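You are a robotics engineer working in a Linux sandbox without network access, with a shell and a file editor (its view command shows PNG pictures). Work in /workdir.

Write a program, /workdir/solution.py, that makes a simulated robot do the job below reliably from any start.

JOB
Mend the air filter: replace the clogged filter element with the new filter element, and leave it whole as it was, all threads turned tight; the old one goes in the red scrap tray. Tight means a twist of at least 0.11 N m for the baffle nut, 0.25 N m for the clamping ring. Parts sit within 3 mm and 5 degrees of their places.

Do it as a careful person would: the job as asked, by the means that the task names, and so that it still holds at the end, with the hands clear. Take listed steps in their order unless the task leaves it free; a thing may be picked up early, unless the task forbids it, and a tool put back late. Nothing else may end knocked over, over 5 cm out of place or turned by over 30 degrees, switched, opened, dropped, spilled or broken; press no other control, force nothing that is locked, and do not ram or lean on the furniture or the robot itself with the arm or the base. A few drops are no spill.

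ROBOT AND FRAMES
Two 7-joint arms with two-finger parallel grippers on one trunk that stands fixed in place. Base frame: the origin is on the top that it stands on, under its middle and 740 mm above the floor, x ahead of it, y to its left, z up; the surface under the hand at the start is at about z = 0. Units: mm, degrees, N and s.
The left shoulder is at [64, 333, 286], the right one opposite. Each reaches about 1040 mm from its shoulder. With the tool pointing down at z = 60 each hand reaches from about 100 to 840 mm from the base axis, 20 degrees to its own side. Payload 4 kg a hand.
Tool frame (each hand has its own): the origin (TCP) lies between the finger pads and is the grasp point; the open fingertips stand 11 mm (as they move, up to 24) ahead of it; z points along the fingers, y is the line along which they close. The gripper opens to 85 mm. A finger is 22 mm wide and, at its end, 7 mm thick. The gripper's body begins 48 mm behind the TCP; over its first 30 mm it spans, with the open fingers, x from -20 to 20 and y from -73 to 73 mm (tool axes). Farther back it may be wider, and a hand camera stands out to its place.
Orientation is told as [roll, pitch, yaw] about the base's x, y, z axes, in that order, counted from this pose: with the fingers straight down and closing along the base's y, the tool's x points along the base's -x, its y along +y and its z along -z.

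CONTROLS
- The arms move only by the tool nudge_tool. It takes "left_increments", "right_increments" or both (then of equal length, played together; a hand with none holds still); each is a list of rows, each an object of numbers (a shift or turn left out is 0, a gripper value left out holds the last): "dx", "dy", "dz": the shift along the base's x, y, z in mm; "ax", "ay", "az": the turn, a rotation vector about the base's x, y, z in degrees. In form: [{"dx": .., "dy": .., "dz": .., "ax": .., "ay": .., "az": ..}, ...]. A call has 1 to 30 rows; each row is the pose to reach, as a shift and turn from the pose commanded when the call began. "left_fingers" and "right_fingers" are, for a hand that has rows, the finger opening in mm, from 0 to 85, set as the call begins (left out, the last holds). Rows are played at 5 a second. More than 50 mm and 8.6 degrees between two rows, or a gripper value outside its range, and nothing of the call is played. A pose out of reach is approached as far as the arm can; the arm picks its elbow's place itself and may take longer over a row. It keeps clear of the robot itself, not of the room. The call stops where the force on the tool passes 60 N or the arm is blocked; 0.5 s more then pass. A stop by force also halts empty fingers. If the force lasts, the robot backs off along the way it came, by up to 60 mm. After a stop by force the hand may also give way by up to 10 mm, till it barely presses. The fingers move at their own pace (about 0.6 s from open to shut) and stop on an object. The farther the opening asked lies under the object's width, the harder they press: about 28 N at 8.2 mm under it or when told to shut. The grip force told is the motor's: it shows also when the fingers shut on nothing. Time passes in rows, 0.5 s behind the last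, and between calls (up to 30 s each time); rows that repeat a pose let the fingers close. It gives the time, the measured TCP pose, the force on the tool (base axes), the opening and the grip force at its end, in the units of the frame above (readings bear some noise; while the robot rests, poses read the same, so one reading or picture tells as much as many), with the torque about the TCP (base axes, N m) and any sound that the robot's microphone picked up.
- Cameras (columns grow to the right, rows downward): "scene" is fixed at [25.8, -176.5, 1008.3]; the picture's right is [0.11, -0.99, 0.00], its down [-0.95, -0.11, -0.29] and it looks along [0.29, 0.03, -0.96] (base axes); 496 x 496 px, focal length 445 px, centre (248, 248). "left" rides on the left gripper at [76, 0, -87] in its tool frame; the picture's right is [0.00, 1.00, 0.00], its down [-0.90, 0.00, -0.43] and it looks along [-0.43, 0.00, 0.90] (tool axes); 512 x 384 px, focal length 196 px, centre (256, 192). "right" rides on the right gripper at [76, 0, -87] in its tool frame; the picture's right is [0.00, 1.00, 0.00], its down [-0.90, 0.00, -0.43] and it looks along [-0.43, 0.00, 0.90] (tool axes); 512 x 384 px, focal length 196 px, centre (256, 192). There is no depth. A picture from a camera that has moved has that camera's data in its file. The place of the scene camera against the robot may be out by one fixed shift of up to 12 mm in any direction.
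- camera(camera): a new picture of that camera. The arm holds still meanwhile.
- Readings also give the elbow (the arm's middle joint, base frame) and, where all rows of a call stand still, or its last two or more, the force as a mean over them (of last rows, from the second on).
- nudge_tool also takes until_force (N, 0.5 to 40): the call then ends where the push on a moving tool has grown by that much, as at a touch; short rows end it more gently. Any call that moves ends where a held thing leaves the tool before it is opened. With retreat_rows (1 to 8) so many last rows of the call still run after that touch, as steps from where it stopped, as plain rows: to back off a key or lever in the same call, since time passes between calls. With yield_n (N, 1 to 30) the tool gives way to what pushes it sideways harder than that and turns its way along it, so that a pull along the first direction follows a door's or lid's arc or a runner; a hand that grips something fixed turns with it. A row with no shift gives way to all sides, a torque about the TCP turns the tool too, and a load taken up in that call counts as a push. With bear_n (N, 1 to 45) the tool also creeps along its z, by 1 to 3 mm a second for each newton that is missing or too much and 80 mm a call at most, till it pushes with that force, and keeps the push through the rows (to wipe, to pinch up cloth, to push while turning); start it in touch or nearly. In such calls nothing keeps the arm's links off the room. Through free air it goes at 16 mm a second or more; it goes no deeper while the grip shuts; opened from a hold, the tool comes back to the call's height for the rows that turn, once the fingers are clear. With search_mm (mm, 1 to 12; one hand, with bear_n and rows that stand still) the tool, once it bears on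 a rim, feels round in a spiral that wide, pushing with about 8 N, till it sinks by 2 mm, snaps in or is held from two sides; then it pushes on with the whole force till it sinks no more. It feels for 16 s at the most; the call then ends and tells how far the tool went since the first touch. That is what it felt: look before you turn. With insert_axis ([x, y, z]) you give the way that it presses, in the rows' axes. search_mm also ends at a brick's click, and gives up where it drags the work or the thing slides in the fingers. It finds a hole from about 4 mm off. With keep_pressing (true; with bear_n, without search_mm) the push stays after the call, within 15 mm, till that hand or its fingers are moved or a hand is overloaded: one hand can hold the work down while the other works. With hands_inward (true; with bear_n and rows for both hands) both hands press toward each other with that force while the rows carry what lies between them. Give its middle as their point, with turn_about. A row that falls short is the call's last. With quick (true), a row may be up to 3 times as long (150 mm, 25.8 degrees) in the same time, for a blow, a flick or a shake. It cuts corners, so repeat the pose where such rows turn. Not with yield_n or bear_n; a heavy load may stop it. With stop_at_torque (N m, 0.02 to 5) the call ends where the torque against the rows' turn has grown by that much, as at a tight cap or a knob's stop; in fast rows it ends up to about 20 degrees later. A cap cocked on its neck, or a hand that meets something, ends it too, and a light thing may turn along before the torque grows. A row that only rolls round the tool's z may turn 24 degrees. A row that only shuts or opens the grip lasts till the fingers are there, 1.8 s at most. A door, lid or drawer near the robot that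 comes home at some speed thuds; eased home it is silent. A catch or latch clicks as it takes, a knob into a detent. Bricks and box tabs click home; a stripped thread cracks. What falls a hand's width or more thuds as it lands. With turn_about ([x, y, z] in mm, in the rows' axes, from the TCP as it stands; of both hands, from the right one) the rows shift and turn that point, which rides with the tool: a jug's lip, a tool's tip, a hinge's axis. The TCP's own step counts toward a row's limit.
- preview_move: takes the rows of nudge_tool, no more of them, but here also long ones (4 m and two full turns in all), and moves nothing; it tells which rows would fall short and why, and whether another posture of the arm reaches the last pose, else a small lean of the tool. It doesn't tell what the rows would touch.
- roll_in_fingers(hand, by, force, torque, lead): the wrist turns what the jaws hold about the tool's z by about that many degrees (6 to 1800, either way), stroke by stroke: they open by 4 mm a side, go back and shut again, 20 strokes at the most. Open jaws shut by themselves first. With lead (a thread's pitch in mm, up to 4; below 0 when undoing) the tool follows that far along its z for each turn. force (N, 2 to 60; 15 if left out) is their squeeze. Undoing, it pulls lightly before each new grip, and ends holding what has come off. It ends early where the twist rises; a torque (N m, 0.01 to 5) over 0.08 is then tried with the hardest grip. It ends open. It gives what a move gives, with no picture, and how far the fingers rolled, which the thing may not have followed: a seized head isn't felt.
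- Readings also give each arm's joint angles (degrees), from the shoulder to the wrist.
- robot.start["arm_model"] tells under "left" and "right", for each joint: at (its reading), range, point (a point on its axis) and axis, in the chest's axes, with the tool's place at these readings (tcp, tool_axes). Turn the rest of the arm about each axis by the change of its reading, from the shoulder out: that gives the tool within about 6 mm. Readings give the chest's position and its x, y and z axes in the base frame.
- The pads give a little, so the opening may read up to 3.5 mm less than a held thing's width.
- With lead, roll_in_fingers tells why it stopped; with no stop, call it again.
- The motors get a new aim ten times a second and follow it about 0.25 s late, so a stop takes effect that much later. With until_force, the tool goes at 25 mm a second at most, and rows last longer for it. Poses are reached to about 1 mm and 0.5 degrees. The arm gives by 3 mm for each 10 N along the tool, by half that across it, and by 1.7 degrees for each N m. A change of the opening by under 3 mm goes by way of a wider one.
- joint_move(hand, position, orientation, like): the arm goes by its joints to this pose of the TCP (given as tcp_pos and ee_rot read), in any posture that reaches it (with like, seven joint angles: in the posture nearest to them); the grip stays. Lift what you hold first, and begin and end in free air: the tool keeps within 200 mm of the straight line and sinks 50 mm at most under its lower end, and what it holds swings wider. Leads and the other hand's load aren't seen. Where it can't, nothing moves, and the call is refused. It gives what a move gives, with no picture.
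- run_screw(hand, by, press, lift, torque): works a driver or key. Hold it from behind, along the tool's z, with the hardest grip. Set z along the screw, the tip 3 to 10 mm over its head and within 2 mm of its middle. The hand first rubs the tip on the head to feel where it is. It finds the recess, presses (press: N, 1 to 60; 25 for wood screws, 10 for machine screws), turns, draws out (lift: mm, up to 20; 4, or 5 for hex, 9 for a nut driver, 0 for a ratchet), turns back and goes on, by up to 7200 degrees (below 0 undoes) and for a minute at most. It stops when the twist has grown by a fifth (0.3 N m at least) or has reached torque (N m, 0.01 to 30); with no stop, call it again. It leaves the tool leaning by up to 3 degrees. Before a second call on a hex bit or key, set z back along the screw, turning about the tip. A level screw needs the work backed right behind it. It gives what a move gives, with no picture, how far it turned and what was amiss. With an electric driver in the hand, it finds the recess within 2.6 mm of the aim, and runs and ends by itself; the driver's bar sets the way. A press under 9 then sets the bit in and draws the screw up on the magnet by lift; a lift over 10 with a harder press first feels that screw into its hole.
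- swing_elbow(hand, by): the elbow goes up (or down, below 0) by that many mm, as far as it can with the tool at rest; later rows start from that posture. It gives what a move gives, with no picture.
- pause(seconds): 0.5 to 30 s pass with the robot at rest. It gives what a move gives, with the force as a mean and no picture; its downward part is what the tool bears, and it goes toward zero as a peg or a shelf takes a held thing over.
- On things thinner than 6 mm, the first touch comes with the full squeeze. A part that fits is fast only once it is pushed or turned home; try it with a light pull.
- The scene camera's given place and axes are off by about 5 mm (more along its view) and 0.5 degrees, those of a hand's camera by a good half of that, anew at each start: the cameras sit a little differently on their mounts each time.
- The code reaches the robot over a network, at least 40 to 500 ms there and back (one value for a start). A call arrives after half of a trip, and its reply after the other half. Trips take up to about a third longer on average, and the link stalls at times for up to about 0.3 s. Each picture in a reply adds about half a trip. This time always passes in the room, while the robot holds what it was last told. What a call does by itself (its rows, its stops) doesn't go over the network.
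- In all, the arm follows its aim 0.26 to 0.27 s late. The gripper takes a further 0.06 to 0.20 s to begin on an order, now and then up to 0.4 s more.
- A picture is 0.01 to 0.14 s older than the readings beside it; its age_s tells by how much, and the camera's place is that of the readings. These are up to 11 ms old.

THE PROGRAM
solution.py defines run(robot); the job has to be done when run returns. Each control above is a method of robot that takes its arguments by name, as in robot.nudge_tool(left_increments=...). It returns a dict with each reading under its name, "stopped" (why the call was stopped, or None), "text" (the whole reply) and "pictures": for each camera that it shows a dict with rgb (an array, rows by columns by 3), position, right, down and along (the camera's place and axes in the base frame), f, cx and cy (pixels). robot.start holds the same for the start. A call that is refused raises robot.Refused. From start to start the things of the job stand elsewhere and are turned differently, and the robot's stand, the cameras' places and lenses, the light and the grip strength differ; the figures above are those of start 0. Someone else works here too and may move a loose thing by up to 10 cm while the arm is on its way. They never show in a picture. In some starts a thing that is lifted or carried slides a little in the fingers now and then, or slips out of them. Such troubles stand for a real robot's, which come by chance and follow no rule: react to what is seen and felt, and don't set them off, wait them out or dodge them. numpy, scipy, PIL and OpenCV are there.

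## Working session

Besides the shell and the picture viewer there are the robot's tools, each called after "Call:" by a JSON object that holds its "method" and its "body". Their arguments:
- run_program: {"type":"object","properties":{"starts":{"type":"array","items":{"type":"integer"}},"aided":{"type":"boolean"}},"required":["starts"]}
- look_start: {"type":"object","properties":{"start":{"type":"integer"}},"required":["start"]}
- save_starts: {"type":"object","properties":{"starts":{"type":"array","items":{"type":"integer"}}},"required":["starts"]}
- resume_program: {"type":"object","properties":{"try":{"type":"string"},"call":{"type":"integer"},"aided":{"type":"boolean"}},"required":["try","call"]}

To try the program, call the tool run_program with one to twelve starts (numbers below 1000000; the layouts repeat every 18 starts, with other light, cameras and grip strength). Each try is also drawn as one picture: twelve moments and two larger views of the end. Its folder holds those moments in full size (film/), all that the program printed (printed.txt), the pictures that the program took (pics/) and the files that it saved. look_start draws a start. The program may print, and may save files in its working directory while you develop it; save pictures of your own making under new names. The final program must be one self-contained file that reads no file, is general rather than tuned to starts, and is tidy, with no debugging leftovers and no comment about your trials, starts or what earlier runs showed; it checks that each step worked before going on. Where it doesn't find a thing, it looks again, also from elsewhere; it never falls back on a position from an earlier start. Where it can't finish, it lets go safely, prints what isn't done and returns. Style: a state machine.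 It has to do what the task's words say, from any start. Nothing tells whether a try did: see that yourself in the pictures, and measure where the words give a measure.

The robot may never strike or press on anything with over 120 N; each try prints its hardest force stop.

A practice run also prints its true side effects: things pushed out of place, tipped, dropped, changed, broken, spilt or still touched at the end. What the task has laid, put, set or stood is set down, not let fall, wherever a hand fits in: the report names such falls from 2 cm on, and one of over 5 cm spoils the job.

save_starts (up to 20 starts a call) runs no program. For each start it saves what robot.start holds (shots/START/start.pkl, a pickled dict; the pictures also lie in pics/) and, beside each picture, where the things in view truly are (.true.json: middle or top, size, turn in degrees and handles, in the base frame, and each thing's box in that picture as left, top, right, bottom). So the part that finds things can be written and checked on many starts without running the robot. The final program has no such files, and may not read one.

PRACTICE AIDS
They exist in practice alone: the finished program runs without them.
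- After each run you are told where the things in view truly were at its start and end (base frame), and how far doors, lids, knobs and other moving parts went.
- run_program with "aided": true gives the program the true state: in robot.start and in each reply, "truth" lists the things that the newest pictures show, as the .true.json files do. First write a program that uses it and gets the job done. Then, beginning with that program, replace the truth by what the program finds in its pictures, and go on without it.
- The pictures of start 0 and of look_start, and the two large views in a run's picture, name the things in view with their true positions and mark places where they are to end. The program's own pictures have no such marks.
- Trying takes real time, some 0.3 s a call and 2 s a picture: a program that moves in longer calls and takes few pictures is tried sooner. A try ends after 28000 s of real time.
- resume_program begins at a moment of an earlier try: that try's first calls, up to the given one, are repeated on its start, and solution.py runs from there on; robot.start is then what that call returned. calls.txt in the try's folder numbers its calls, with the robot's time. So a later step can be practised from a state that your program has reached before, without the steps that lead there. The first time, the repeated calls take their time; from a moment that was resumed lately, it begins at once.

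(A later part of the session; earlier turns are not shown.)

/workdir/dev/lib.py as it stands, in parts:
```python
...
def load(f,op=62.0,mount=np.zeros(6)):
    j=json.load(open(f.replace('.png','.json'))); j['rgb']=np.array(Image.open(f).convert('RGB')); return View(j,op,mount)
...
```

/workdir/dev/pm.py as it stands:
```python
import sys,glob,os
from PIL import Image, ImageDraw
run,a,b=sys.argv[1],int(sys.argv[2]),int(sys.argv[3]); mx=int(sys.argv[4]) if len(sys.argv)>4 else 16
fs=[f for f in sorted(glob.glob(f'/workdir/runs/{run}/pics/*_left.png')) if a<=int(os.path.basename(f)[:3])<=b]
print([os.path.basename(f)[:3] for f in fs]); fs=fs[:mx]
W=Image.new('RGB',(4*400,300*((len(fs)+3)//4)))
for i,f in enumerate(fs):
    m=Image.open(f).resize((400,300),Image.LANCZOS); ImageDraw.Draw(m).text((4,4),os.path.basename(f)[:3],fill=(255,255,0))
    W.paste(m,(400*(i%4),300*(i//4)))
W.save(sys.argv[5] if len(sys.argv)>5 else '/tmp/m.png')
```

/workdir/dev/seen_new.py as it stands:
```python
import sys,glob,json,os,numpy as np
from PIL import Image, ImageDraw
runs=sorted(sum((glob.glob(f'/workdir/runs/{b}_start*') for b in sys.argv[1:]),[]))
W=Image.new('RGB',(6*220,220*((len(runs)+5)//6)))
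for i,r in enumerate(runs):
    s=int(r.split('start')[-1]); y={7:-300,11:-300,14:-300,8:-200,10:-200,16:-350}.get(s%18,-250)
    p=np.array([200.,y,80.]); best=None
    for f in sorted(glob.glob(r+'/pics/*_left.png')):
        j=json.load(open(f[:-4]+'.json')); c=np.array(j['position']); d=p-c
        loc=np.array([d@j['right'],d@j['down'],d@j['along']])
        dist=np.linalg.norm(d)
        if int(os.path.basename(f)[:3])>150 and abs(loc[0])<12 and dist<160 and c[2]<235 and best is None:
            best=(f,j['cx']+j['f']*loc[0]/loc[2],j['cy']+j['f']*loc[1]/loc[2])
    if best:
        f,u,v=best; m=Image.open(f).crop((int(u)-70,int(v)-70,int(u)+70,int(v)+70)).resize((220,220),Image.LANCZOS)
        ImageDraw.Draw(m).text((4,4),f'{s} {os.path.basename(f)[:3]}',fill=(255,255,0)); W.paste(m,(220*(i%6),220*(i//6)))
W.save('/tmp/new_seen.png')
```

Call:
{"method": "run_program", "body": {"starts": [552,553,554,555,556,557,558,559,560,561,562,563], "aided": false}}

```text
start 552: the program ran to its end; ended at 874 s after 404 calls; force stops 0; side effects: none; picture: runs/045_start552/film.png
truly, at the start (base frame, mm): new filter element middle [293.0, -229.0, 16.0], turned 10.0 degrees; filter bowl middle [200.0, -250.0, 111.0], turned -90.0 degrees; bowl guard middle [200.0, -250.0, 97.0], turned -90.0 degrees; baffle nut middle [200.0, -250.0, 106.0], turned -90.0 degrees; clamping ring middle [200.0, -250.0, 68.0], turned -90.0 degrees; red scrap tray top [260.0, -385.0, 4.0], turned -90.0 degrees; leaflet middle [529.0, -245.0, 133.0], turned -90.0 degrees; scrap tray middle [260.0, -385.0, 13.0], turned -90.0 degrees; piping chart middle [544.0, 200.0, 133.0], turned -90.0 degrees; black tube plug middle [241.0, -44.0, 7.0], turned -90.0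 degrees
truly, at the end (base frame, mm): filter bowl middle [200.0, -250.0, 111.0], turned -91.0 degrees; bowl guard middle [200.0, -250.0, 97.0], turned -90.0 degrees; baffle nut middle [200.0, -250.0, 106.0], turned -22.0 degrees; clamping ring middle [200.0, -250.0, 68.0], turned -71.0 degrees; clogged filter element middle [261.0, -385.0, 20.0], turned 46.0 degrees; red scrap tray top [260.0, -385.0, 4.0], turned -90.0 degrees; blue tube plug middle [189.0, -53.0, 7.0], turned -90.0 degrees; black tube plug middle [241.0, -44.0, 7.0], turned -90.0 degrees; black tube plug middle [137.0, -41.0, 7.0], turned -90.0 degrees; blue tube plug middle [85.0, -51.0, 7.0], turned -90.0 degrees; scrap tray middle [260.0, -385.0, 13.0], turned -90.0 degrees; leaflet middle [529.0, -245.0, 133.0], turned -90.0 degrees
Turned with 0.21 N m; 0.11 N m is tight.
Turned with 0.56 N m; 0.25 N m is tight.
The filter is mended.

start 553: the program ran to its end; ended at 802 s after 402 calls; force stops 0; side effects: none; picture: runs/045_start553/film.png
truly, at the start (base frame, mm): new filter element middle [89.0, -240.0, 16.0], turned 112.0 degrees; filter bowl middle [200.0, -250.0, 111.0], turned -90.0 degrees; bowl guard middle [200.0, -250.0, 97.0], turned -90.0 degrees; baffle nut middle [200.0, -250.0, 106.0], turned -90.0 degrees; clamping ring middle [200.0, -250.0, 68.0], turned -90.0 degrees; red scrap tray top [260.0, -385.0, 4.0], turned -90.0 degrees; leaflet middle [531.0, -240.0, 133.0], turned -90.0 degrees; piping chart middle [544.0, 200.0, 133.0], turned -90.0 degrees; scrap tray middle [260.0, -385.0, 13.0], turned -90.0 degrees
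truly, at the end (base frame, mm): filter bowl middle [200.0, -249.0, 111.0], turned -91.0 degrees; bowl guard middle [200.0, -249.0, 97.0], turned -89.0 degrees; baffle nut middle [200.0, -250.0, 106.0], turned -20.0 degrees; clamping ring middle [200.0, -250.0, 68.0], turned -100.0 degrees; clogged filter element middle [260.0, -387.0, 20.0], turned 2.0 degrees; red scrap tray top [260.0, -385.0, 4.0], turned -90.0 degrees; blue tube plug middle [189.0, -53.0, 7.0], turned -90.0 degrees; black tube plug middle [241.0, -44.0, 7.0], turned -90.0 degrees; black tube plug middle [137.0, -41.0, 7.0], turned -90.0 degrees; blue tube plug middle [85.0, -51.0, 7.0], turned -90.0 degrees; scrap tray middle [260.0, -385.0, 13.0], turned -90.0 degrees; leaflet middle [531.0, -240.0, 133.0], turned -90.0 degrees
Turned with 0.20 N m; 0.11 N m is tight.
Turned with 0.54 N m; 0.25 N m is tight.
The filter is mended.

start 554: the program ran to its end; ended at 850 s after 405 calls; force stops 0; side effects: none; picture: runs/045_start554/film.png
truly, at the start (base frame, mm): new filter element middle [302.0, -162.0, 16.0], turned -140.0 degrees; filter bowl middle [200.0, -300.0, 111.0], turned -90.0 degrees; bowl guard middle [200.0, -300.0, 97.0], turned -90.0 degrees; baffle nut middle [200.0, -300.0, 106.0], turned -90.0 degrees; clamping ring middle [200.0, -300.0, 68.0], turned -90.0 degrees; red scrap tray top [314.0, -280.0, 4.0], turned 0.0 degrees; piping chart middle [544.0, 150.0, 133.0], turned -90.0 degrees; leaflet middle [523.0, -310.0, 133.0], turned -90.0 degrees; black tube plug middle [241.0, -94.0, 7.0], turned -90.0 degrees; scrap tray middle [314.0, -280.0, 13.0], turned 0.0 degrees; blue tube plug middle [189.0, -103.0, 7.0], turned -90.0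 degrees
truly, at the end (base frame, mm): filter bowl middle [199.0, -300.0, 111.0], turned -89.0 degrees; bowl guard middle [199.0, -300.0, 97.0], turned -89.0 degrees; baffle nut middle [200.0, -300.0, 106.0], turned 63.0 degrees; clamping ring middle [200.0, -300.0, 68.0], turned -70.0 degrees; clogged filter element middle [314.0, -281.0, 20.0], turned -110.0 degrees; red scrap tray top [314.0, -280.0, 4.0], turned 0.0 degrees; scrap tray middle [314.0, -280.0, 13.0], turned 0.0 degrees; blue tube plug middle [189.0, -103.0, 7.0], turned -90.0 degrees; black tube plug middle [241.0, -94.0, 7.0], turned -90.0 degrees; black tube plug middle [137.0, -91.0, 7.0], turned -90.0 degrees; blue tube plug middle [85.0, -101.0, 7.0], turned -90.0 degrees; leaflet middle [523.0, -310.0, 133.0], turned -90.0 degrees
Turned with 0.20 N m; 0.11 N m is tight.
Turned with 0.50 N m; 0.25 N m is tight.
tighten_ring: it found no way there; nothing moved
The filter is mended.

start 555: the program ran to its end; ended at 812 s after 390 calls; force stops 0; side effects: none; picture: runs/045_start555/film.png
truly, at the start (base frame, mm): new filter element middle [39.0, -232.0, 16.0], turned 24.0 degrees; filter bowl middle [200.0, -250.0, 111.0], turned -90.0 degrees; bowl guard middle [200.0, -250.0, 97.0], turned -90.0 degrees; baffle nut middle [200.0, -250.0, 106.0], turned -90.0 degrees; clamping ring middle [200.0, -250.0, 68.0], turned -90.0 degrees; red scrap tray top [260.0, -385.0, 4.0], turned -90.0 degrees; leaflet middle [521.0, -245.0, 133.0], turned -92.0 degrees; piping chart middle [544.0, 200.0, 133.0], turned -90.0 degrees; black tube plug middle [241.0, -44.0, 7.0], turned -90.0 degrees; blue tube plug middle [189.0, -53.0, 7.0], turned -90.0 degrees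; scrap tray middle [260.0, -385.0, 13.0], turned -90.0 degrees; black tube plug middle [137.0, -41.0, 7.0], turned -90.0 degrees
truly, at the end (base frame, mm): filter bowl middle [200.0, -251.0, 111.0], turned -90.0 degrees; bowl guard middle [200.0, -250.0, 97.0], turned -91.0 degrees; baffle nut middle [200.0, -250.0, 106.0], turned -109.0 degrees; clamping ring middle [200.0, -250.0, 68.0], turned -61.0 degrees; clogged filter element middle [261.0, -387.0, 20.0], turned 17.0 degrees; red scrap tray top [260.0, -385.0, 4.0], turned -90.0 degrees; blue tube plug middle [189.0, -53.0, 7.0], turned -90.0 degrees; black tube plug middle [241.0, -44.0, 7.0], turned -90.0 degrees; black tube plug middle [137.0, -41.0, 7.0], turned -90.0 degrees; blue tube plug middle [85.0, -51.0, 7.0], turned -90.0 degrees; scrap tray middle [260.0, -385.0, 13.0], turned -90.0 degrees; leaflet middle [521.0, -245.0, 133.0], turned -92.0 degrees
Turned with 0.22 N m; 0.11 N m is tight.
Turned with 0.59 N m; 0.25 N m is tight.
The filter is mended.

start 556: the program ran to its end; ended at 885 s after 387 calls; force stops 0; side effects: none; picture: runs/045_start556/film.png
truly, at the start (base frame, mm): new filter element middle [306.0, -266.0, 16.0], turned -92.0 degrees; filter bowl middle [200.0, -350.0, 111.0], turned -90.0 degrees; bowl guard middle [200.0, -350.0, 97.0], turned -90.0 degrees; baffle nut middle [200.0, -350.0, 106.0], turned -90.0 degrees; clamping ring middle [200.0, -350.0, 68.0], turned -90.0 degrees; red scrap tray top [260.0, -485.0, 4.0], turned -90.0 degrees; leaflet middle [524.0, -349.0, 133.0], turned -91.0 degrees; scrap tray middle [260.0, -485.0, 13.0], turned -90.0 degrees; piping chart middle [544.0, 100.0, 133.0], turned -90.0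 degrees
truly, at the end (base frame, mm): new filter element middle [200.0, -349.0, 80.0], turned -58.0 degrees; filter bowl middle [200.0, -349.0, 111.0], turned -91.0 degrees; bowl guard middle [200.0, -349.0, 97.0], turned -91.0 degrees; baffle nut middle [200.0, -350.0, 106.0], turned 158.0 degrees; clamping ring middle [200.0, -350.0, 68.0], turned -87.0 degrees; clogged filter element middle [261.0, -484.0, 20.0], turned -44.0 degrees; red scrap tray top [260.0, -485.0, 4.0], turned -90.0 degrees; black tube plug middle [241.0, -144.0, 7.0], turned -90.0 degrees; blue tube plug middle [189.0, -153.0, 7.0], turned -90.0 degrees; black tube plug middle [137.0, -141.0, 7.0], turned -90.0 degrees; blue tube plug middle [85.0, -151.0, 7.0], turned -90.0 degrees; scrap tray middle [260.0, -485.0, 13.0], turned -90.0 degrees; leaflet middle [524.0, -349.0, 133.0], turned -91.0 degrees
Turned with 0.21 N m; 0.11 N m is tight.
Turned with 0.55 N m; 0.25 N m is tight.
The filter is mended.

start 557: the program ran to its end; ended at 807 s after 395 calls; force stops 0; side effects: none; picture: runs/045_start557/film.png
truly, at the start (base frame, mm): new filter element middle [230.0, -141.0, 16.0], turned -13.0 degrees; filter bowl middle [200.0, -250.0, 111.0], turned -90.0 degrees; bowl guard middle [200.0, -250.0, 97.0], turned -90.0 degrees; baffle nut middle [200.0, -250.0, 106.0], turned -90.0 degrees; clamping ring middle [200.0, -250.0, 68.0], turned -90.0 degrees; red scrap tray top [260.0, -385.0, 4.0], turned -90.0 degrees; leaflet middle [501.0, -248.0, 133.0], turned -96.0 degrees; scrap tray middle [260.0, -385.0, 13.0], turned -90.0 degrees
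truly, at the end (base frame, mm): filter bowl middle [200.0, -250.0, 111.0], turned -90.0 degrees; bowl guard middle [200.0, -250.0, 97.0], turned -89.0 degrees; baffle nut middle [200.0, -250.0, 106.0], turned 138.0 degrees; clamping ring middle [200.0, -250.0, 68.0], turned -49.0 degrees; clogged filter element middle [261.0, -387.0, 20.0], turned 23.0 degrees; red scrap tray top [260.0, -385.0, 4.0], turned -90.0 degrees; blue tube plug middle [189.0, -53.0, 7.0], turned -90.0 degrees; black tube plug middle [241.0, -44.0, 7.0], turned -90.0 degrees; black tube plug middle [137.0, -41.0, 7.0], turned -90.0 degrees; blue tube plug middle [85.0, -51.0, 7.0], turned -90.0 degrees; scrap tray middle [260.0, -385.0, 13.0], turned -90.0 degrees; leaflet middle [501.0, -248.0, 133.0], turned -96.0 degrees
Turned with 0.21 N m; 0.11 N m is tight.
Turned with 0.49 N m; 0.25 N m is tight.
The filter is mended.

start 558: the program ran to its end; ended at 1003 s after 404 calls; force stops 0; side effects: none; picture: runs/045_start558/film.png
truly, at the start (base frame, mm): new filter element middle [288.0, -291.0, 16.0], turned 36.0 degrees; filter bowl middle [200.0, -250.0, 111.0], turned -90.0 degrees; bowl guard middle [200.0, -250.0, 97.0], turned -90.0 degrees; baffle nut middle [200.0, -250.0, 106.0], turned -90.0 degrees; clamping ring middle [200.0, -250.0, 68.0], turned -90.0 degrees; red scrap tray top [260.0, -385.0, 4.0], turned -90.0 degrees; leaflet middle [509.0, -246.0, 133.0], turned -93.0 degrees; piping chart middle [544.0, 200.0, 133.0], turned -90.0 degrees; scrap tray middle [260.0, -385.0, 13.0], turned -90.0 degrees; black tube plug middle [241.0, -44.0, 7.0], turned -90.0 degrees
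truly, at the end (base frame, mm): filter bowl middle [200.0, -250.0, 111.0], turned -89.0 degrees; bowl guard middle [200.0, -250.0, 97.0], turned -91.0 degrees; baffle nut middle [200.0, -250.0, 106.0], turned 72.0 degrees; clamping ring middle [200.0, -250.0, 68.0], turned -67.0 degrees; clogged filter element middle [260.0, -386.0, 20.0], turned 2.0 degrees; red scrap tray top [260.0, -385.0, 4.0], turned -90.0 degrees; blue tube plug middle [189.0, -53.0, 7.0], turned -90.0 degrees; black tube plug middle [241.0, -44.0, 7.0], turned -90.0 degrees; black tube plug middle [137.0, -41.0, 7.0], turned -90.0 degrees; blue tube plug middle [85.0, -51.0, 7.0], turned -90.0 degrees; scrap tray middle [260.0, -385.0, 13.0], turned -90.0 degrees; leaflet middle [509.0, -246.0, 133.0], turned -93.0 degrees
Turned with 0.20 N m; 0.11 N m is tight.
Turned with 0.50 N m; 0.25 N m is tight.
The filter is mended.

start 559: the program ran to its end; ended at 849 s after 398 calls; force stops 0; side effects: none; picture: runs/045_start559/film.png
truly, at the start (base frame, mm): new filter element middle [299.0, -264.0, 16.0], turned 162.0 degrees; filter bowl middle [200.0, -250.0, 111.0], turned -90.0 degrees; bowl guard middle [200.0, -250.0, 97.0], turned -90.0 degrees; baffle nut middle [200.0, -250.0, 106.0], turned -90.0 degrees; clamping ring middle [200.0, -250.0, 68.0], turned -90.0 degrees; red scrap tray top [260.0, -385.0, 4.0], turned -90.0 degrees; leaflet middle [518.0, -241.0, 133.0], turned -90.0 degrees; scrap tray middle [260.0, -385.0, 13.0], turned -90.0 degrees
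truly, at the end (base frame, mm): filter bowl middle [200.0, -249.0, 111.0], turned -91.0 degrees; bowl guard middle [200.0, -249.0, 97.0], turned -92.0 degrees; baffle nut middle [200.0, -250.0, 106.0], turned -13.0 degrees; clamping ring middle [200.0, -250.0, 68.0], turned -65.0 degrees; clogged filter element middle [261.0, -387.0, 20.0], turned 47.0 degrees; red scrap tray top [260.0, -385.0, 4.0], turned -90.0 degrees; blue tube plug middle [189.0, -53.0, 7.0], turned -90.0 degrees; black tube plug middle [241.0, -44.0, 7.0], turned -90.0 degrees; black tube plug middle [137.0, -41.0, 7.0], turned -90.0 degrees; blue tube plug middle [85.0, -51.0, 7.0], turned -90.0 degrees; scrap tray middle [260.0, -385.0, 13.0], turned -90.0 degrees; leaflet middle [518.0, -241.0, 133.0], turned -90.0 degrees
Turned with 0.21 N m; 0.11 N m is tight.
Turned with 0.55 N m; 0.25 N m is tight.
The filter is mended.

start 560: the program ran to its end; ended at 845 s after 412 calls; force stops 0; side effects: none; picture: runs/045_start560/film.png
truly, at the start (base frame, mm): new filter element middle [117.0, -214.0, 16.0], turned 102.0 degrees; filter bowl middle [200.0, -250.0, 111.0], turned -90.0 degrees; bowl guard middle [200.0, -250.0, 97.0], turned -90.0 degrees; baffle nut middle [200.0, -250.0, 106.0], turned -90.0 degrees; clamping ring middle [200.0, -250.0, 68.0], turned -90.0 degrees; red scrap tray top [260.0, -385.0, 4.0], turned -90.0 degrees; leaflet middle [530.0, -256.0, 133.0], turned -91.0 degrees
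truly, at the end (base frame, mm): filter bowl middle [200.0, -249.0, 111.0], turned -90.0 degrees; bowl guard middle [200.0, -250.0, 97.0], turned -90.0 degrees; baffle nut middle [200.0, -250.0, 106.0], turned 15.0 degrees; clamping ring middle [200.0, -250.0, 68.0], turned -60.0 degrees; clogged filter element middle [261.0, -387.0, 20.0], turned 4.0 degrees; red scrap tray top [260.0, -385.0, 4.0], turned -90.0 degrees; blue tube plug middle [189.0, -53.0, 7.0], turned -90.0 degrees; black tube plug middle [241.0, -44.0, 7.0], turned -90.0 degrees; black tube plug middle [137.0, -41.0, 7.0], turned -90.0 degrees; blue tube plug middle [85.0, -51.0, 7.0], turned -90.0 degrees; scrap tray middle [260.0, -385.0, 13.0], turned -90.0 degrees; leaflet middle [530.0, -256.0, 133.0], turned -91.0 degrees
Turned with 0.21 N m; 0.11 N m is tight.
Turned with 0.47 N m; 0.25 N m is tight.
The filter is mended.

start 561: the program ran to its end; ended at 800 s after 385 calls; force stops 0; side effects: none; picture: runs/045_start561/film.png
truly, at the start (base frame, mm): new filter element middle [172.0, -130.0, 16.0], turned -137.0 degrees; filter bowl middle [200.0, -250.0, 111.0], turned -90.0 degrees; bowl guard middle [200.0, -250.0, 97.0], turned -90.0 degrees; baffle nut middle [200.0, -250.0, 106.0], turned -90.0 degrees; clamping ring middle [200.0, -250.0, 68.0], turned -90.0 degrees; red scrap tray top [260.0, -385.0, 4.0], turned -90.0 degrees; leaflet middle [516.0, -252.0, 133.0], turned -91.0 degrees; black tube plug middle [241.0, -44.0, 7.0], turned -90.0 degrees; piping chart middle [544.0, 200.0, 133.0], turned -90.0 degrees; blue tube plug middle [189.0, -53.0, 7.0], turned -90.0 degrees; scrap tray middle [260.0, -385.0, 13.0], turned -90.0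 degrees; black tube plug middle [137.0, -41.0, 7.0], turned -90.0 degrees
truly, at the end (base frame, mm): filter bowl middle [200.0, -251.0, 111.0], turned -91.0 degrees; bowl guard middle [200.0, -250.0, 97.0], turned -92.0 degrees; baffle nut middle [200.0, -250.0, 106.0], turned 77.0 degrees; clamping ring middle [200.0, -250.0, 68.0], turned -85.0 degrees; clogged filter element middle [261.0, -386.0, 20.0], turned 17.0 degrees; red scrap tray top [260.0, -385.0, 4.0], turned -90.0 degrees; blue tube plug middle [189.0, -53.0, 7.0], turned -90.0 degrees; black tube plug middle [241.0, -44.0, 7.0], turned -90.0 degrees; black tube plug middle [137.0, -41.0, 7.0], turned -90.0 degrees; blue tube plug middle [85.0, -51.0, 7.0], turned -90.0 degrees; scrap tray middle [260.0, -385.0, 13.0], turned -90.0 degrees; leaflet middle [516.0, -252.0, 133.0], turned -91.0 degrees
Turned with 0.20 N m; 0.11 N m is tight.
Turned with 0.48 N m; 0.25 N m is tight.
The filter is mended.

start 562: the program ran to its end; ended at 789 s after 391 calls; force stops 0; side effects: none; picture: runs/045_start562/film.png
truly, at the start (base frame, mm): new filter element middle [267.0, -163.0, 16.0], turned 8.0 degrees; filter bowl middle [200.0, -250.0, 111.0], turned -90.0 degrees; bowl guard middle [200.0, -250.0, 97.0], turned -90.0 degrees; baffle nut middle [200.0, -250.0, 106.0], turned -90.0 degrees; clamping ring middle [200.0, -250.0, 68.0], turned -90.0 degrees; red scrap tray top [260.0, -385.0, 4.0], turned -90.0 degrees; leaflet middle [533.0, -252.0, 133.0], turned -91.0 degrees; piping chart middle [544.0, 200.0, 133.0], turned -90.0 degrees; black tube plug middle [241.0, -44.0, 7.0], turned -90.0 degrees; scrap tray middle [260.0, -385.0, 13.0], turned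 -90.0 degrees; blue tube plug middle [189.0, -53.0, 7.0], turned -90.0 degrees
truly, at the end (base frame, mm): filter bowl middle [200.0, -249.0, 111.0], turned -89.0 degrees; bowl guard middle [200.0, -249.0, 97.0], turned -89.0 degrees; baffle nut middle [200.0, -250.0, 106.0], turned 69.0 degrees; clamping ring middle [200.0, -250.0, 68.0], turned -69.0 degrees; clogged filter element middle [262.0, -387.0, 20.0], turned 17.0 degrees; red scrap tray top [260.0, -385.0, 4.0], turned -90.0 degrees; blue tube plug middle [189.0, -53.0, 7.0], turned -90.0 degrees; black tube plug middle [241.0, -44.0, 7.0], turned -90.0 degrees; black tube plug middle [137.0, -41.0, 7.0], turned -90.0 degrees; blue tube plug middle [85.0, -51.0, 7.0], turned -90.0 degrees; scrap tray middle [260.0, -385.0, 13.0], turned -90.0 degrees; leaflet middle [533.0, -252.0, 133.0], turned -91.0 degrees
Turned with 0.24 N m; 0.11 N m is tight.
Turned with 0.52 N m; 0.25 N m is tight.
The filter is mended.

start 563: the program ran to its end; ended at 879 s after 397 calls; force stops 0; side effects: none; picture: runs/045_start563/film.png
truly, at the start (base frame, mm): new filter element middle [346.0, -195.0, 16.0], turned -116.0 degrees; filter bowl middle [200.0, -250.0, 111.0], turned -90.0 degrees; bowl guard middle [200.0, -250.0, 97.0], turned -90.0 degrees; baffle nut middle [200.0, -250.0, 106.0], turned -90.0 degrees; clamping ring middle [200.0, -250.0, 68.0], turned -90.0 degrees; red scrap tray top [260.0, -385.0, 4.0], turned -90.0 degrees; piping chart middle [544.0, 200.0, 133.0], turned -90.0 degrees; leaflet middle [537.0, -258.0, 133.0], turned -90.0 degrees; scrap tray middle [260.0, -385.0, 13.0], turned -90.0 degrees; black tube plug middle [241.0, -44.0, 7.0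], turned -90.0 degrees
truly, at the end (base frame, mm): filter bowl middle [201.0, -250.0, 111.0], turned -91.0 degrees; bowl guard middle [200.0, -250.0, 97.0], turned -91.0 degrees; baffle nut middle [200.0, -250.0, 106.0], turned 98.0 degrees; clamping ring middle [200.0, -250.0, 68.0], turned -60.0 degrees; clogged filter element middle [260.0, -387.0, 20.0], turned 17.0 degrees; red scrap tray top [260.0, -385.0, 4.0], turned -90.0 degrees; blue tube plug middle [189.0, -53.0, 7.0], turned -90.0 degrees; black tube plug middle [241.0, -44.0, 7.0], turned -90.0 degrees; black tube plug middle [137.0, -41.0, 7.0], turned -90.0 degrees; blue tube plug middle [85.0, -51.0, 7.0], turned -90.0 degrees; scrap tray middle [260.0, -385.0, 13.0], turned -90.0 degrees; leaflet middle [537.0, -258.0, 133.0], turned -90.0 degrees
Turned with 0.21 N m; 0.11 N m is tight.
Turned with 0.56 N m; 0.25 N m is tight.
The filter is mended.
```

```bash
cd /workdir; python3 dev/seen_new.py 044 045; cmp solution.py runs/045_start563/solution.py && echo unchanged; cat runs/04[45]_*/printed.txt | grep "Turned with" | awk '{k=$6; v=$3; if(!(k in lo)||v<lo[k])lo[k]=v; if(v>hi[k])hi[k]=v; n[k]++} END{for(k in lo)print k, n[k], lo[k], hi[k]}'; grep -h -v "Turned with\|is mended" runs/04[45]_*/printed.txt | cut -c1-90
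```

```text
unchanged
0.11 24 0.20 0.24
0.25 24 0.45 0.62
remove_stack: the ring still holds the bowl
tighten_ring: it found no way there; nothing moved
fit_new: stopped in row 11 (left hand): the held thing left the tool; the commanded pose i
start_nut: the hand cannot get at the baffle nut
remove_stack: the ring still holds the bowl
remove_nut: stopped in row 10 (left hand): the held thing left the tool; the commanded pos
stand_up: the baffle nut slipped out of the fingers
recover: stopped in row 1 (left hand): the held thing left the tool; the commanded pose is
tighten_ring: it found no way there; nothing moved
```

View /tmp/new_seen.png

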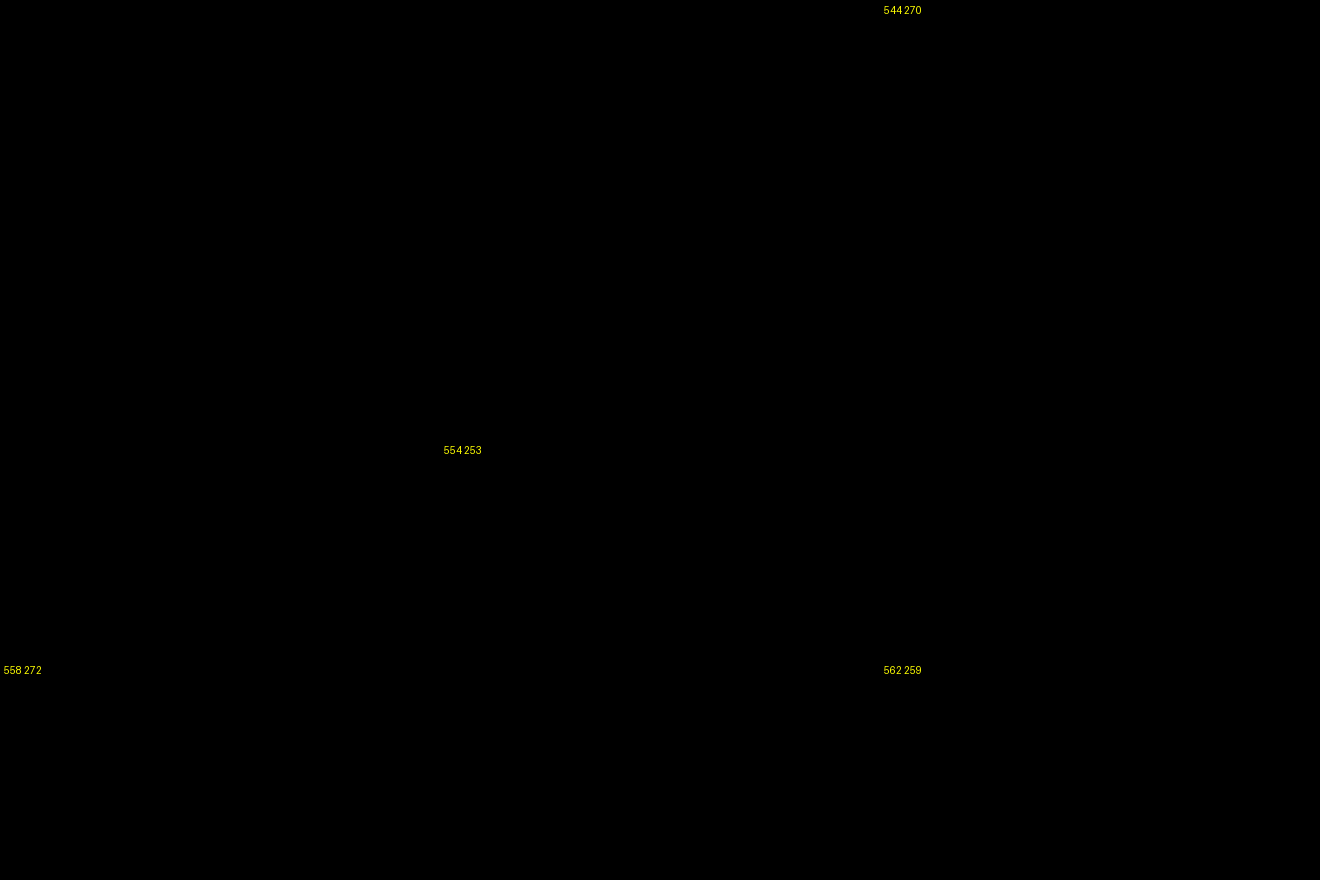

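View /workdir/runs/045_start554/film.png

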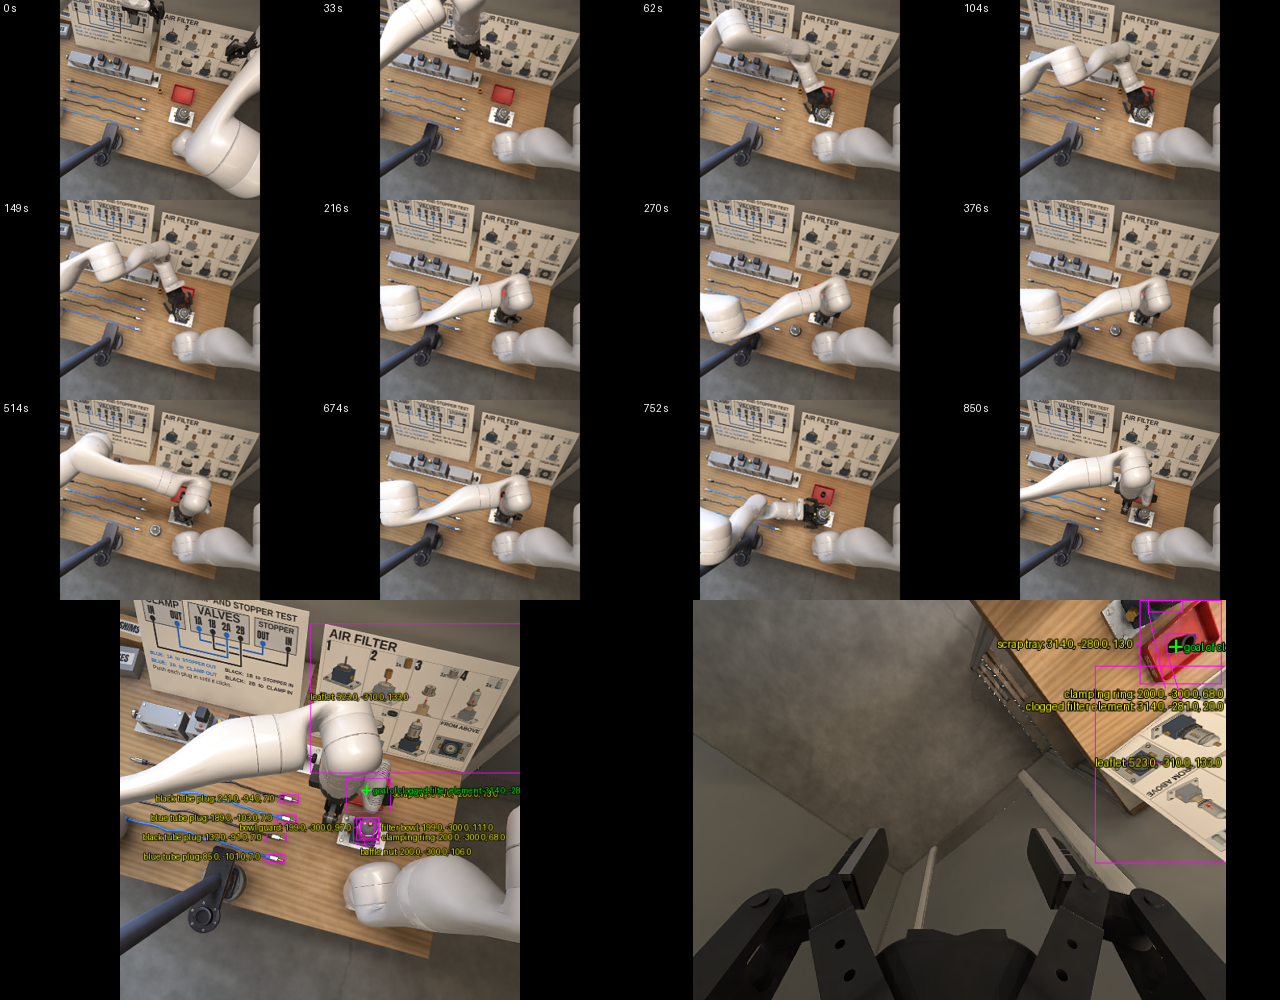

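```bash
cd /workdir; cat runs/044_start544/pics/270_left.json | tr -d ' \n' | cut -c1-600; echo; python3 - <<'EOF'
import glob,json,os,numpy as np
p=np.array([200.,-250,80.])
for f in sorted(glob.glob('/workdir/runs/044_start544/pics/*_left.json')):
    j=json.load(open(f)); c=np.array(j['position']); d=p-c
    print(os.path.basename(f)[:3], c.round(), np.round([d@j['right'],d@j['down'],d@j['along']]))
EOF
sed -n 1,40p dev/lib.py
```

```text
{"position":[148.9,-218.3,164.4],"right":[-0.4666,-0.8845,0.0019],"down":[-0.7991,0.4224,0.4277],"along":[-0.3791,0.1981,-0.9039],"f":196.1,"cx":256.0,"cy":192.0,"age_s":0.027}

000 [384.  -1. 495.] [-248. -345.  296.]
007 [ 172. -142.  416.] [-110. -157.  298.]
011 [ 238. -216.  388.] [  44. -153.  268.]
014 [ 237. -289.  293.] [ 26. -49. 212.]
018 [ 300. -222.  293.] [ 25.  -0. 236.]
021 [ 243. -150.  292.] [-17.   5. 237.]
025 [248. -87. 387.] [109. -15. 333.]
028 [411. -73. 417.] [180.  43. 394.]
134 [ 335. -328.  220.] [141.   2. 155.]
209 [ 117. -112.  164.] [138.  38. 112.]
212 [ 275. -401.  238.] [-55.  77. 211.]
224 [ 283. -300.  161.] [-93. -68.  52.]
234 [ 278. -402.  237.] [-56.  78. 211.]
237 [ 285. -177.  237.] [109. -46. 152.]
241 [ 344. -175.  168.] [ 92.  83. 137.]
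245 [ 201. -138.  237.] [108. -94. 129.]
249 [ 250. -153.  168.] [106. -18.  89.]
263 [ 267. -291.  232.] [ -0.   6. 171.]
266 [ 101. -190.  237.] [   7. -172.   92.]
270 [ 149. -218.  164.] [  4. -90.  51.]
353 [ 229. -177.  317.] [ 78. -18. 236.]
357 [ 372. -320.  222.] [126.  67. 185.]
372 [ 238. -318.  282.] [  1. -16. 216.]
import sys,glob,json,pickle,os
from PIL import Image,ImageDraw
exec(''.join(open(f).read() for f in sorted(glob.glob('/workdir/src/*.py'))))
sys.path.insert(0,'/workdir/dev'); import vis
np.set_printoptions(precision=2,suppress=True,linewidth=200)
def truth0(i,name):
    for cam in ('scene','left','right'):
        for t in json.load(open(f'/workdir/shots/{i%18}/pics/000_{cam}.true.json'))['things']:
            if t['name']==name: return t
FY={i:truth0(i,'clamping ring')['centre'][1] for i in range(18)}
def tile(v,centre,half,s,dots=()):
    u0,v0=int(centre[0]-half),int(centre[1]-half)
    im=Image.fromarray(v.rgb.astype(np.uint8)).crop((u0,v0,u0+2*half,v0+2*half)).resize((2*half*s,2*half*s),Image.BICUBIC); d=ImageDraw.Draw(im)
    for uv,col in dots:
        for a in (np.reshape(uv,(-1,2))+0.5-[u0,v0])*s: d.rectangle([a[0]-.5,a[1]-.5,a[0]+.5,a[1]+.5],fill=col)
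    return im
def sheet(ims,cols,out='/tmp/m.png'):
    w=max(i.width for i in ims);h=max(i.height for i in ims)
    W=Image.new('RGB',(w*cols,h*((len(ims)+cols-1)//cols)))
    for k,i in enumerate(ims): W.paste(i,(w*(k%cols),h*(k//cols)))
    W.save(out)

import zlib,io
class _U(pickle.Unpickler):
    def persistent_load(self,k): return None if k=='robot' else globals()[k]
def job_of(run,name='undo_ring'):
    return _U(io.BytesIO(zlib.decompress(open(sorted(glob.glob(f'/workdir/runs/{run}/state_*_{name}.pkl'))[0],'rb').read()))).load()
def pics(run): return sorted(glob.glob(f'/workdir/runs/{run}/pics/*_left.png'))
def overlay(v,th,half=30,s=6,covers=()):
    pts,nr,px,fd=trace(v,th,covers,2)
    return tile(v,v.project(th.at+UP*10),half,s,[(v.project(pts),'cyan'),(px[fd],'red')])
def load(f,op=62.0,mount=np.zeros(6)):
    j=json.load(open(f.replace('.png','.json'))); j['rgb']=np.array(Image.open(f).convert('RGB')); return View(j,op,mount)
def calib(run,fy):
    vs=[load(f,85.0) for f in pics(run)[1:8]]
    return calibrate(vs,find_filter(vs,np.array([200,fy,0.]),60.))
```

```bash
cd /workdir; sed -i 's/abs(loc\[0\])<12 and dist<160 and c\[2\]<235/abs(loc[0])<6 and abs(loc[1])<35 and 155<loc[2]<190/; s/-70/-45/g; s/+70/+45/g' dev/seen_new.py; python3 dev/seen_new.py 044 045
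```

```text
(no output)
```

View /tmp/new_seen.png

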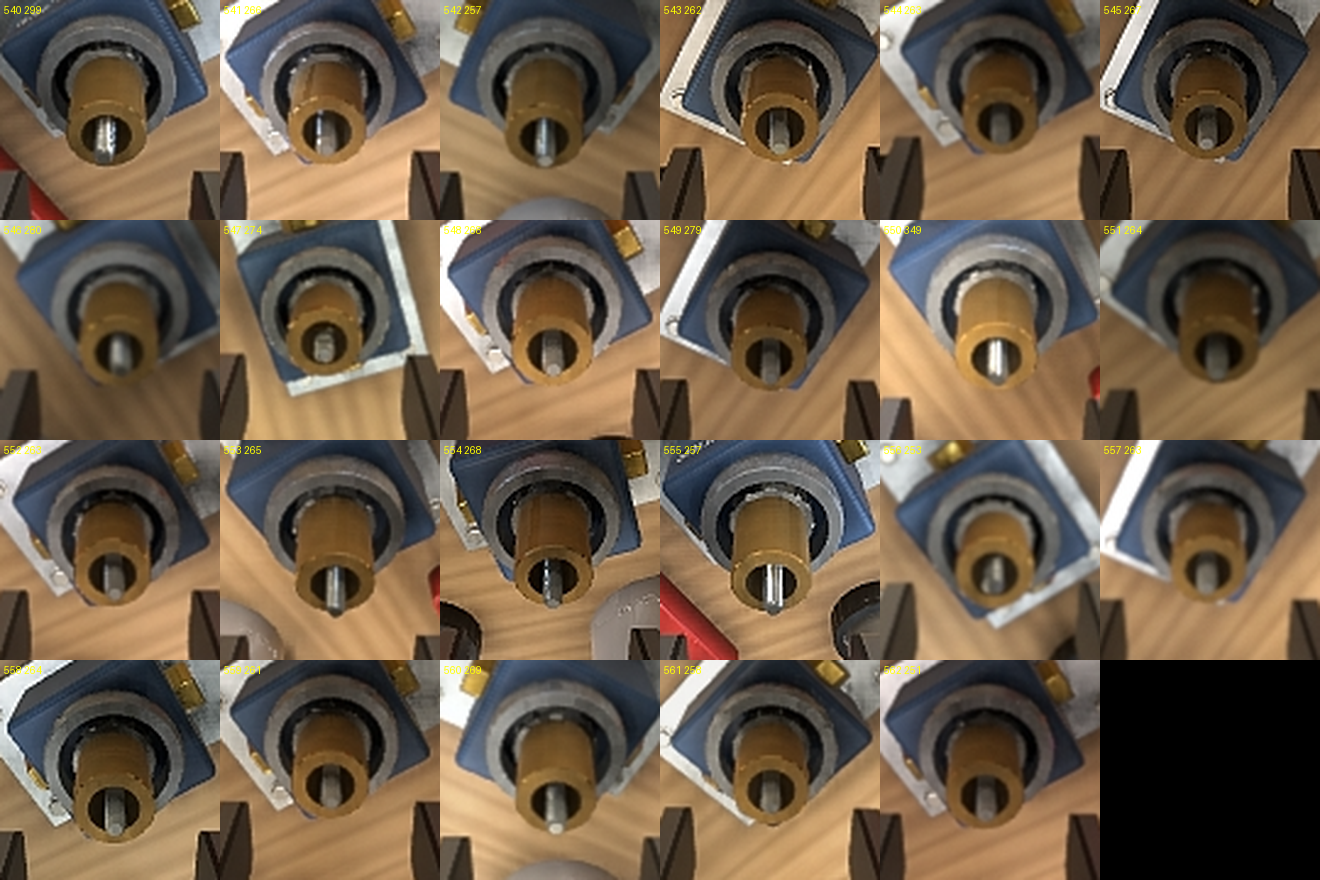

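```bash
cd /workdir; python3 dev/pm.py 045_start563 235 285 8 /tmp/m563.png
```

```text
['236', '239', '243', '260', '263', '267']
```

View /tmp/m563.png

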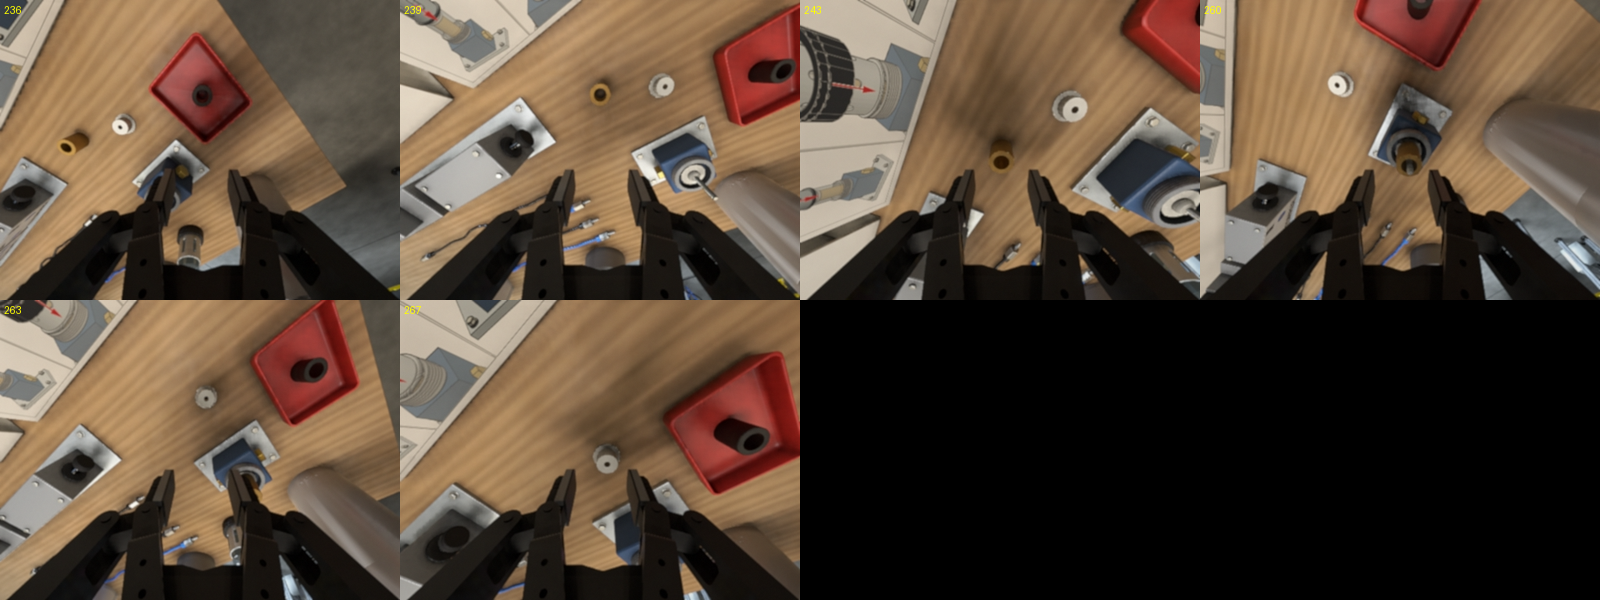

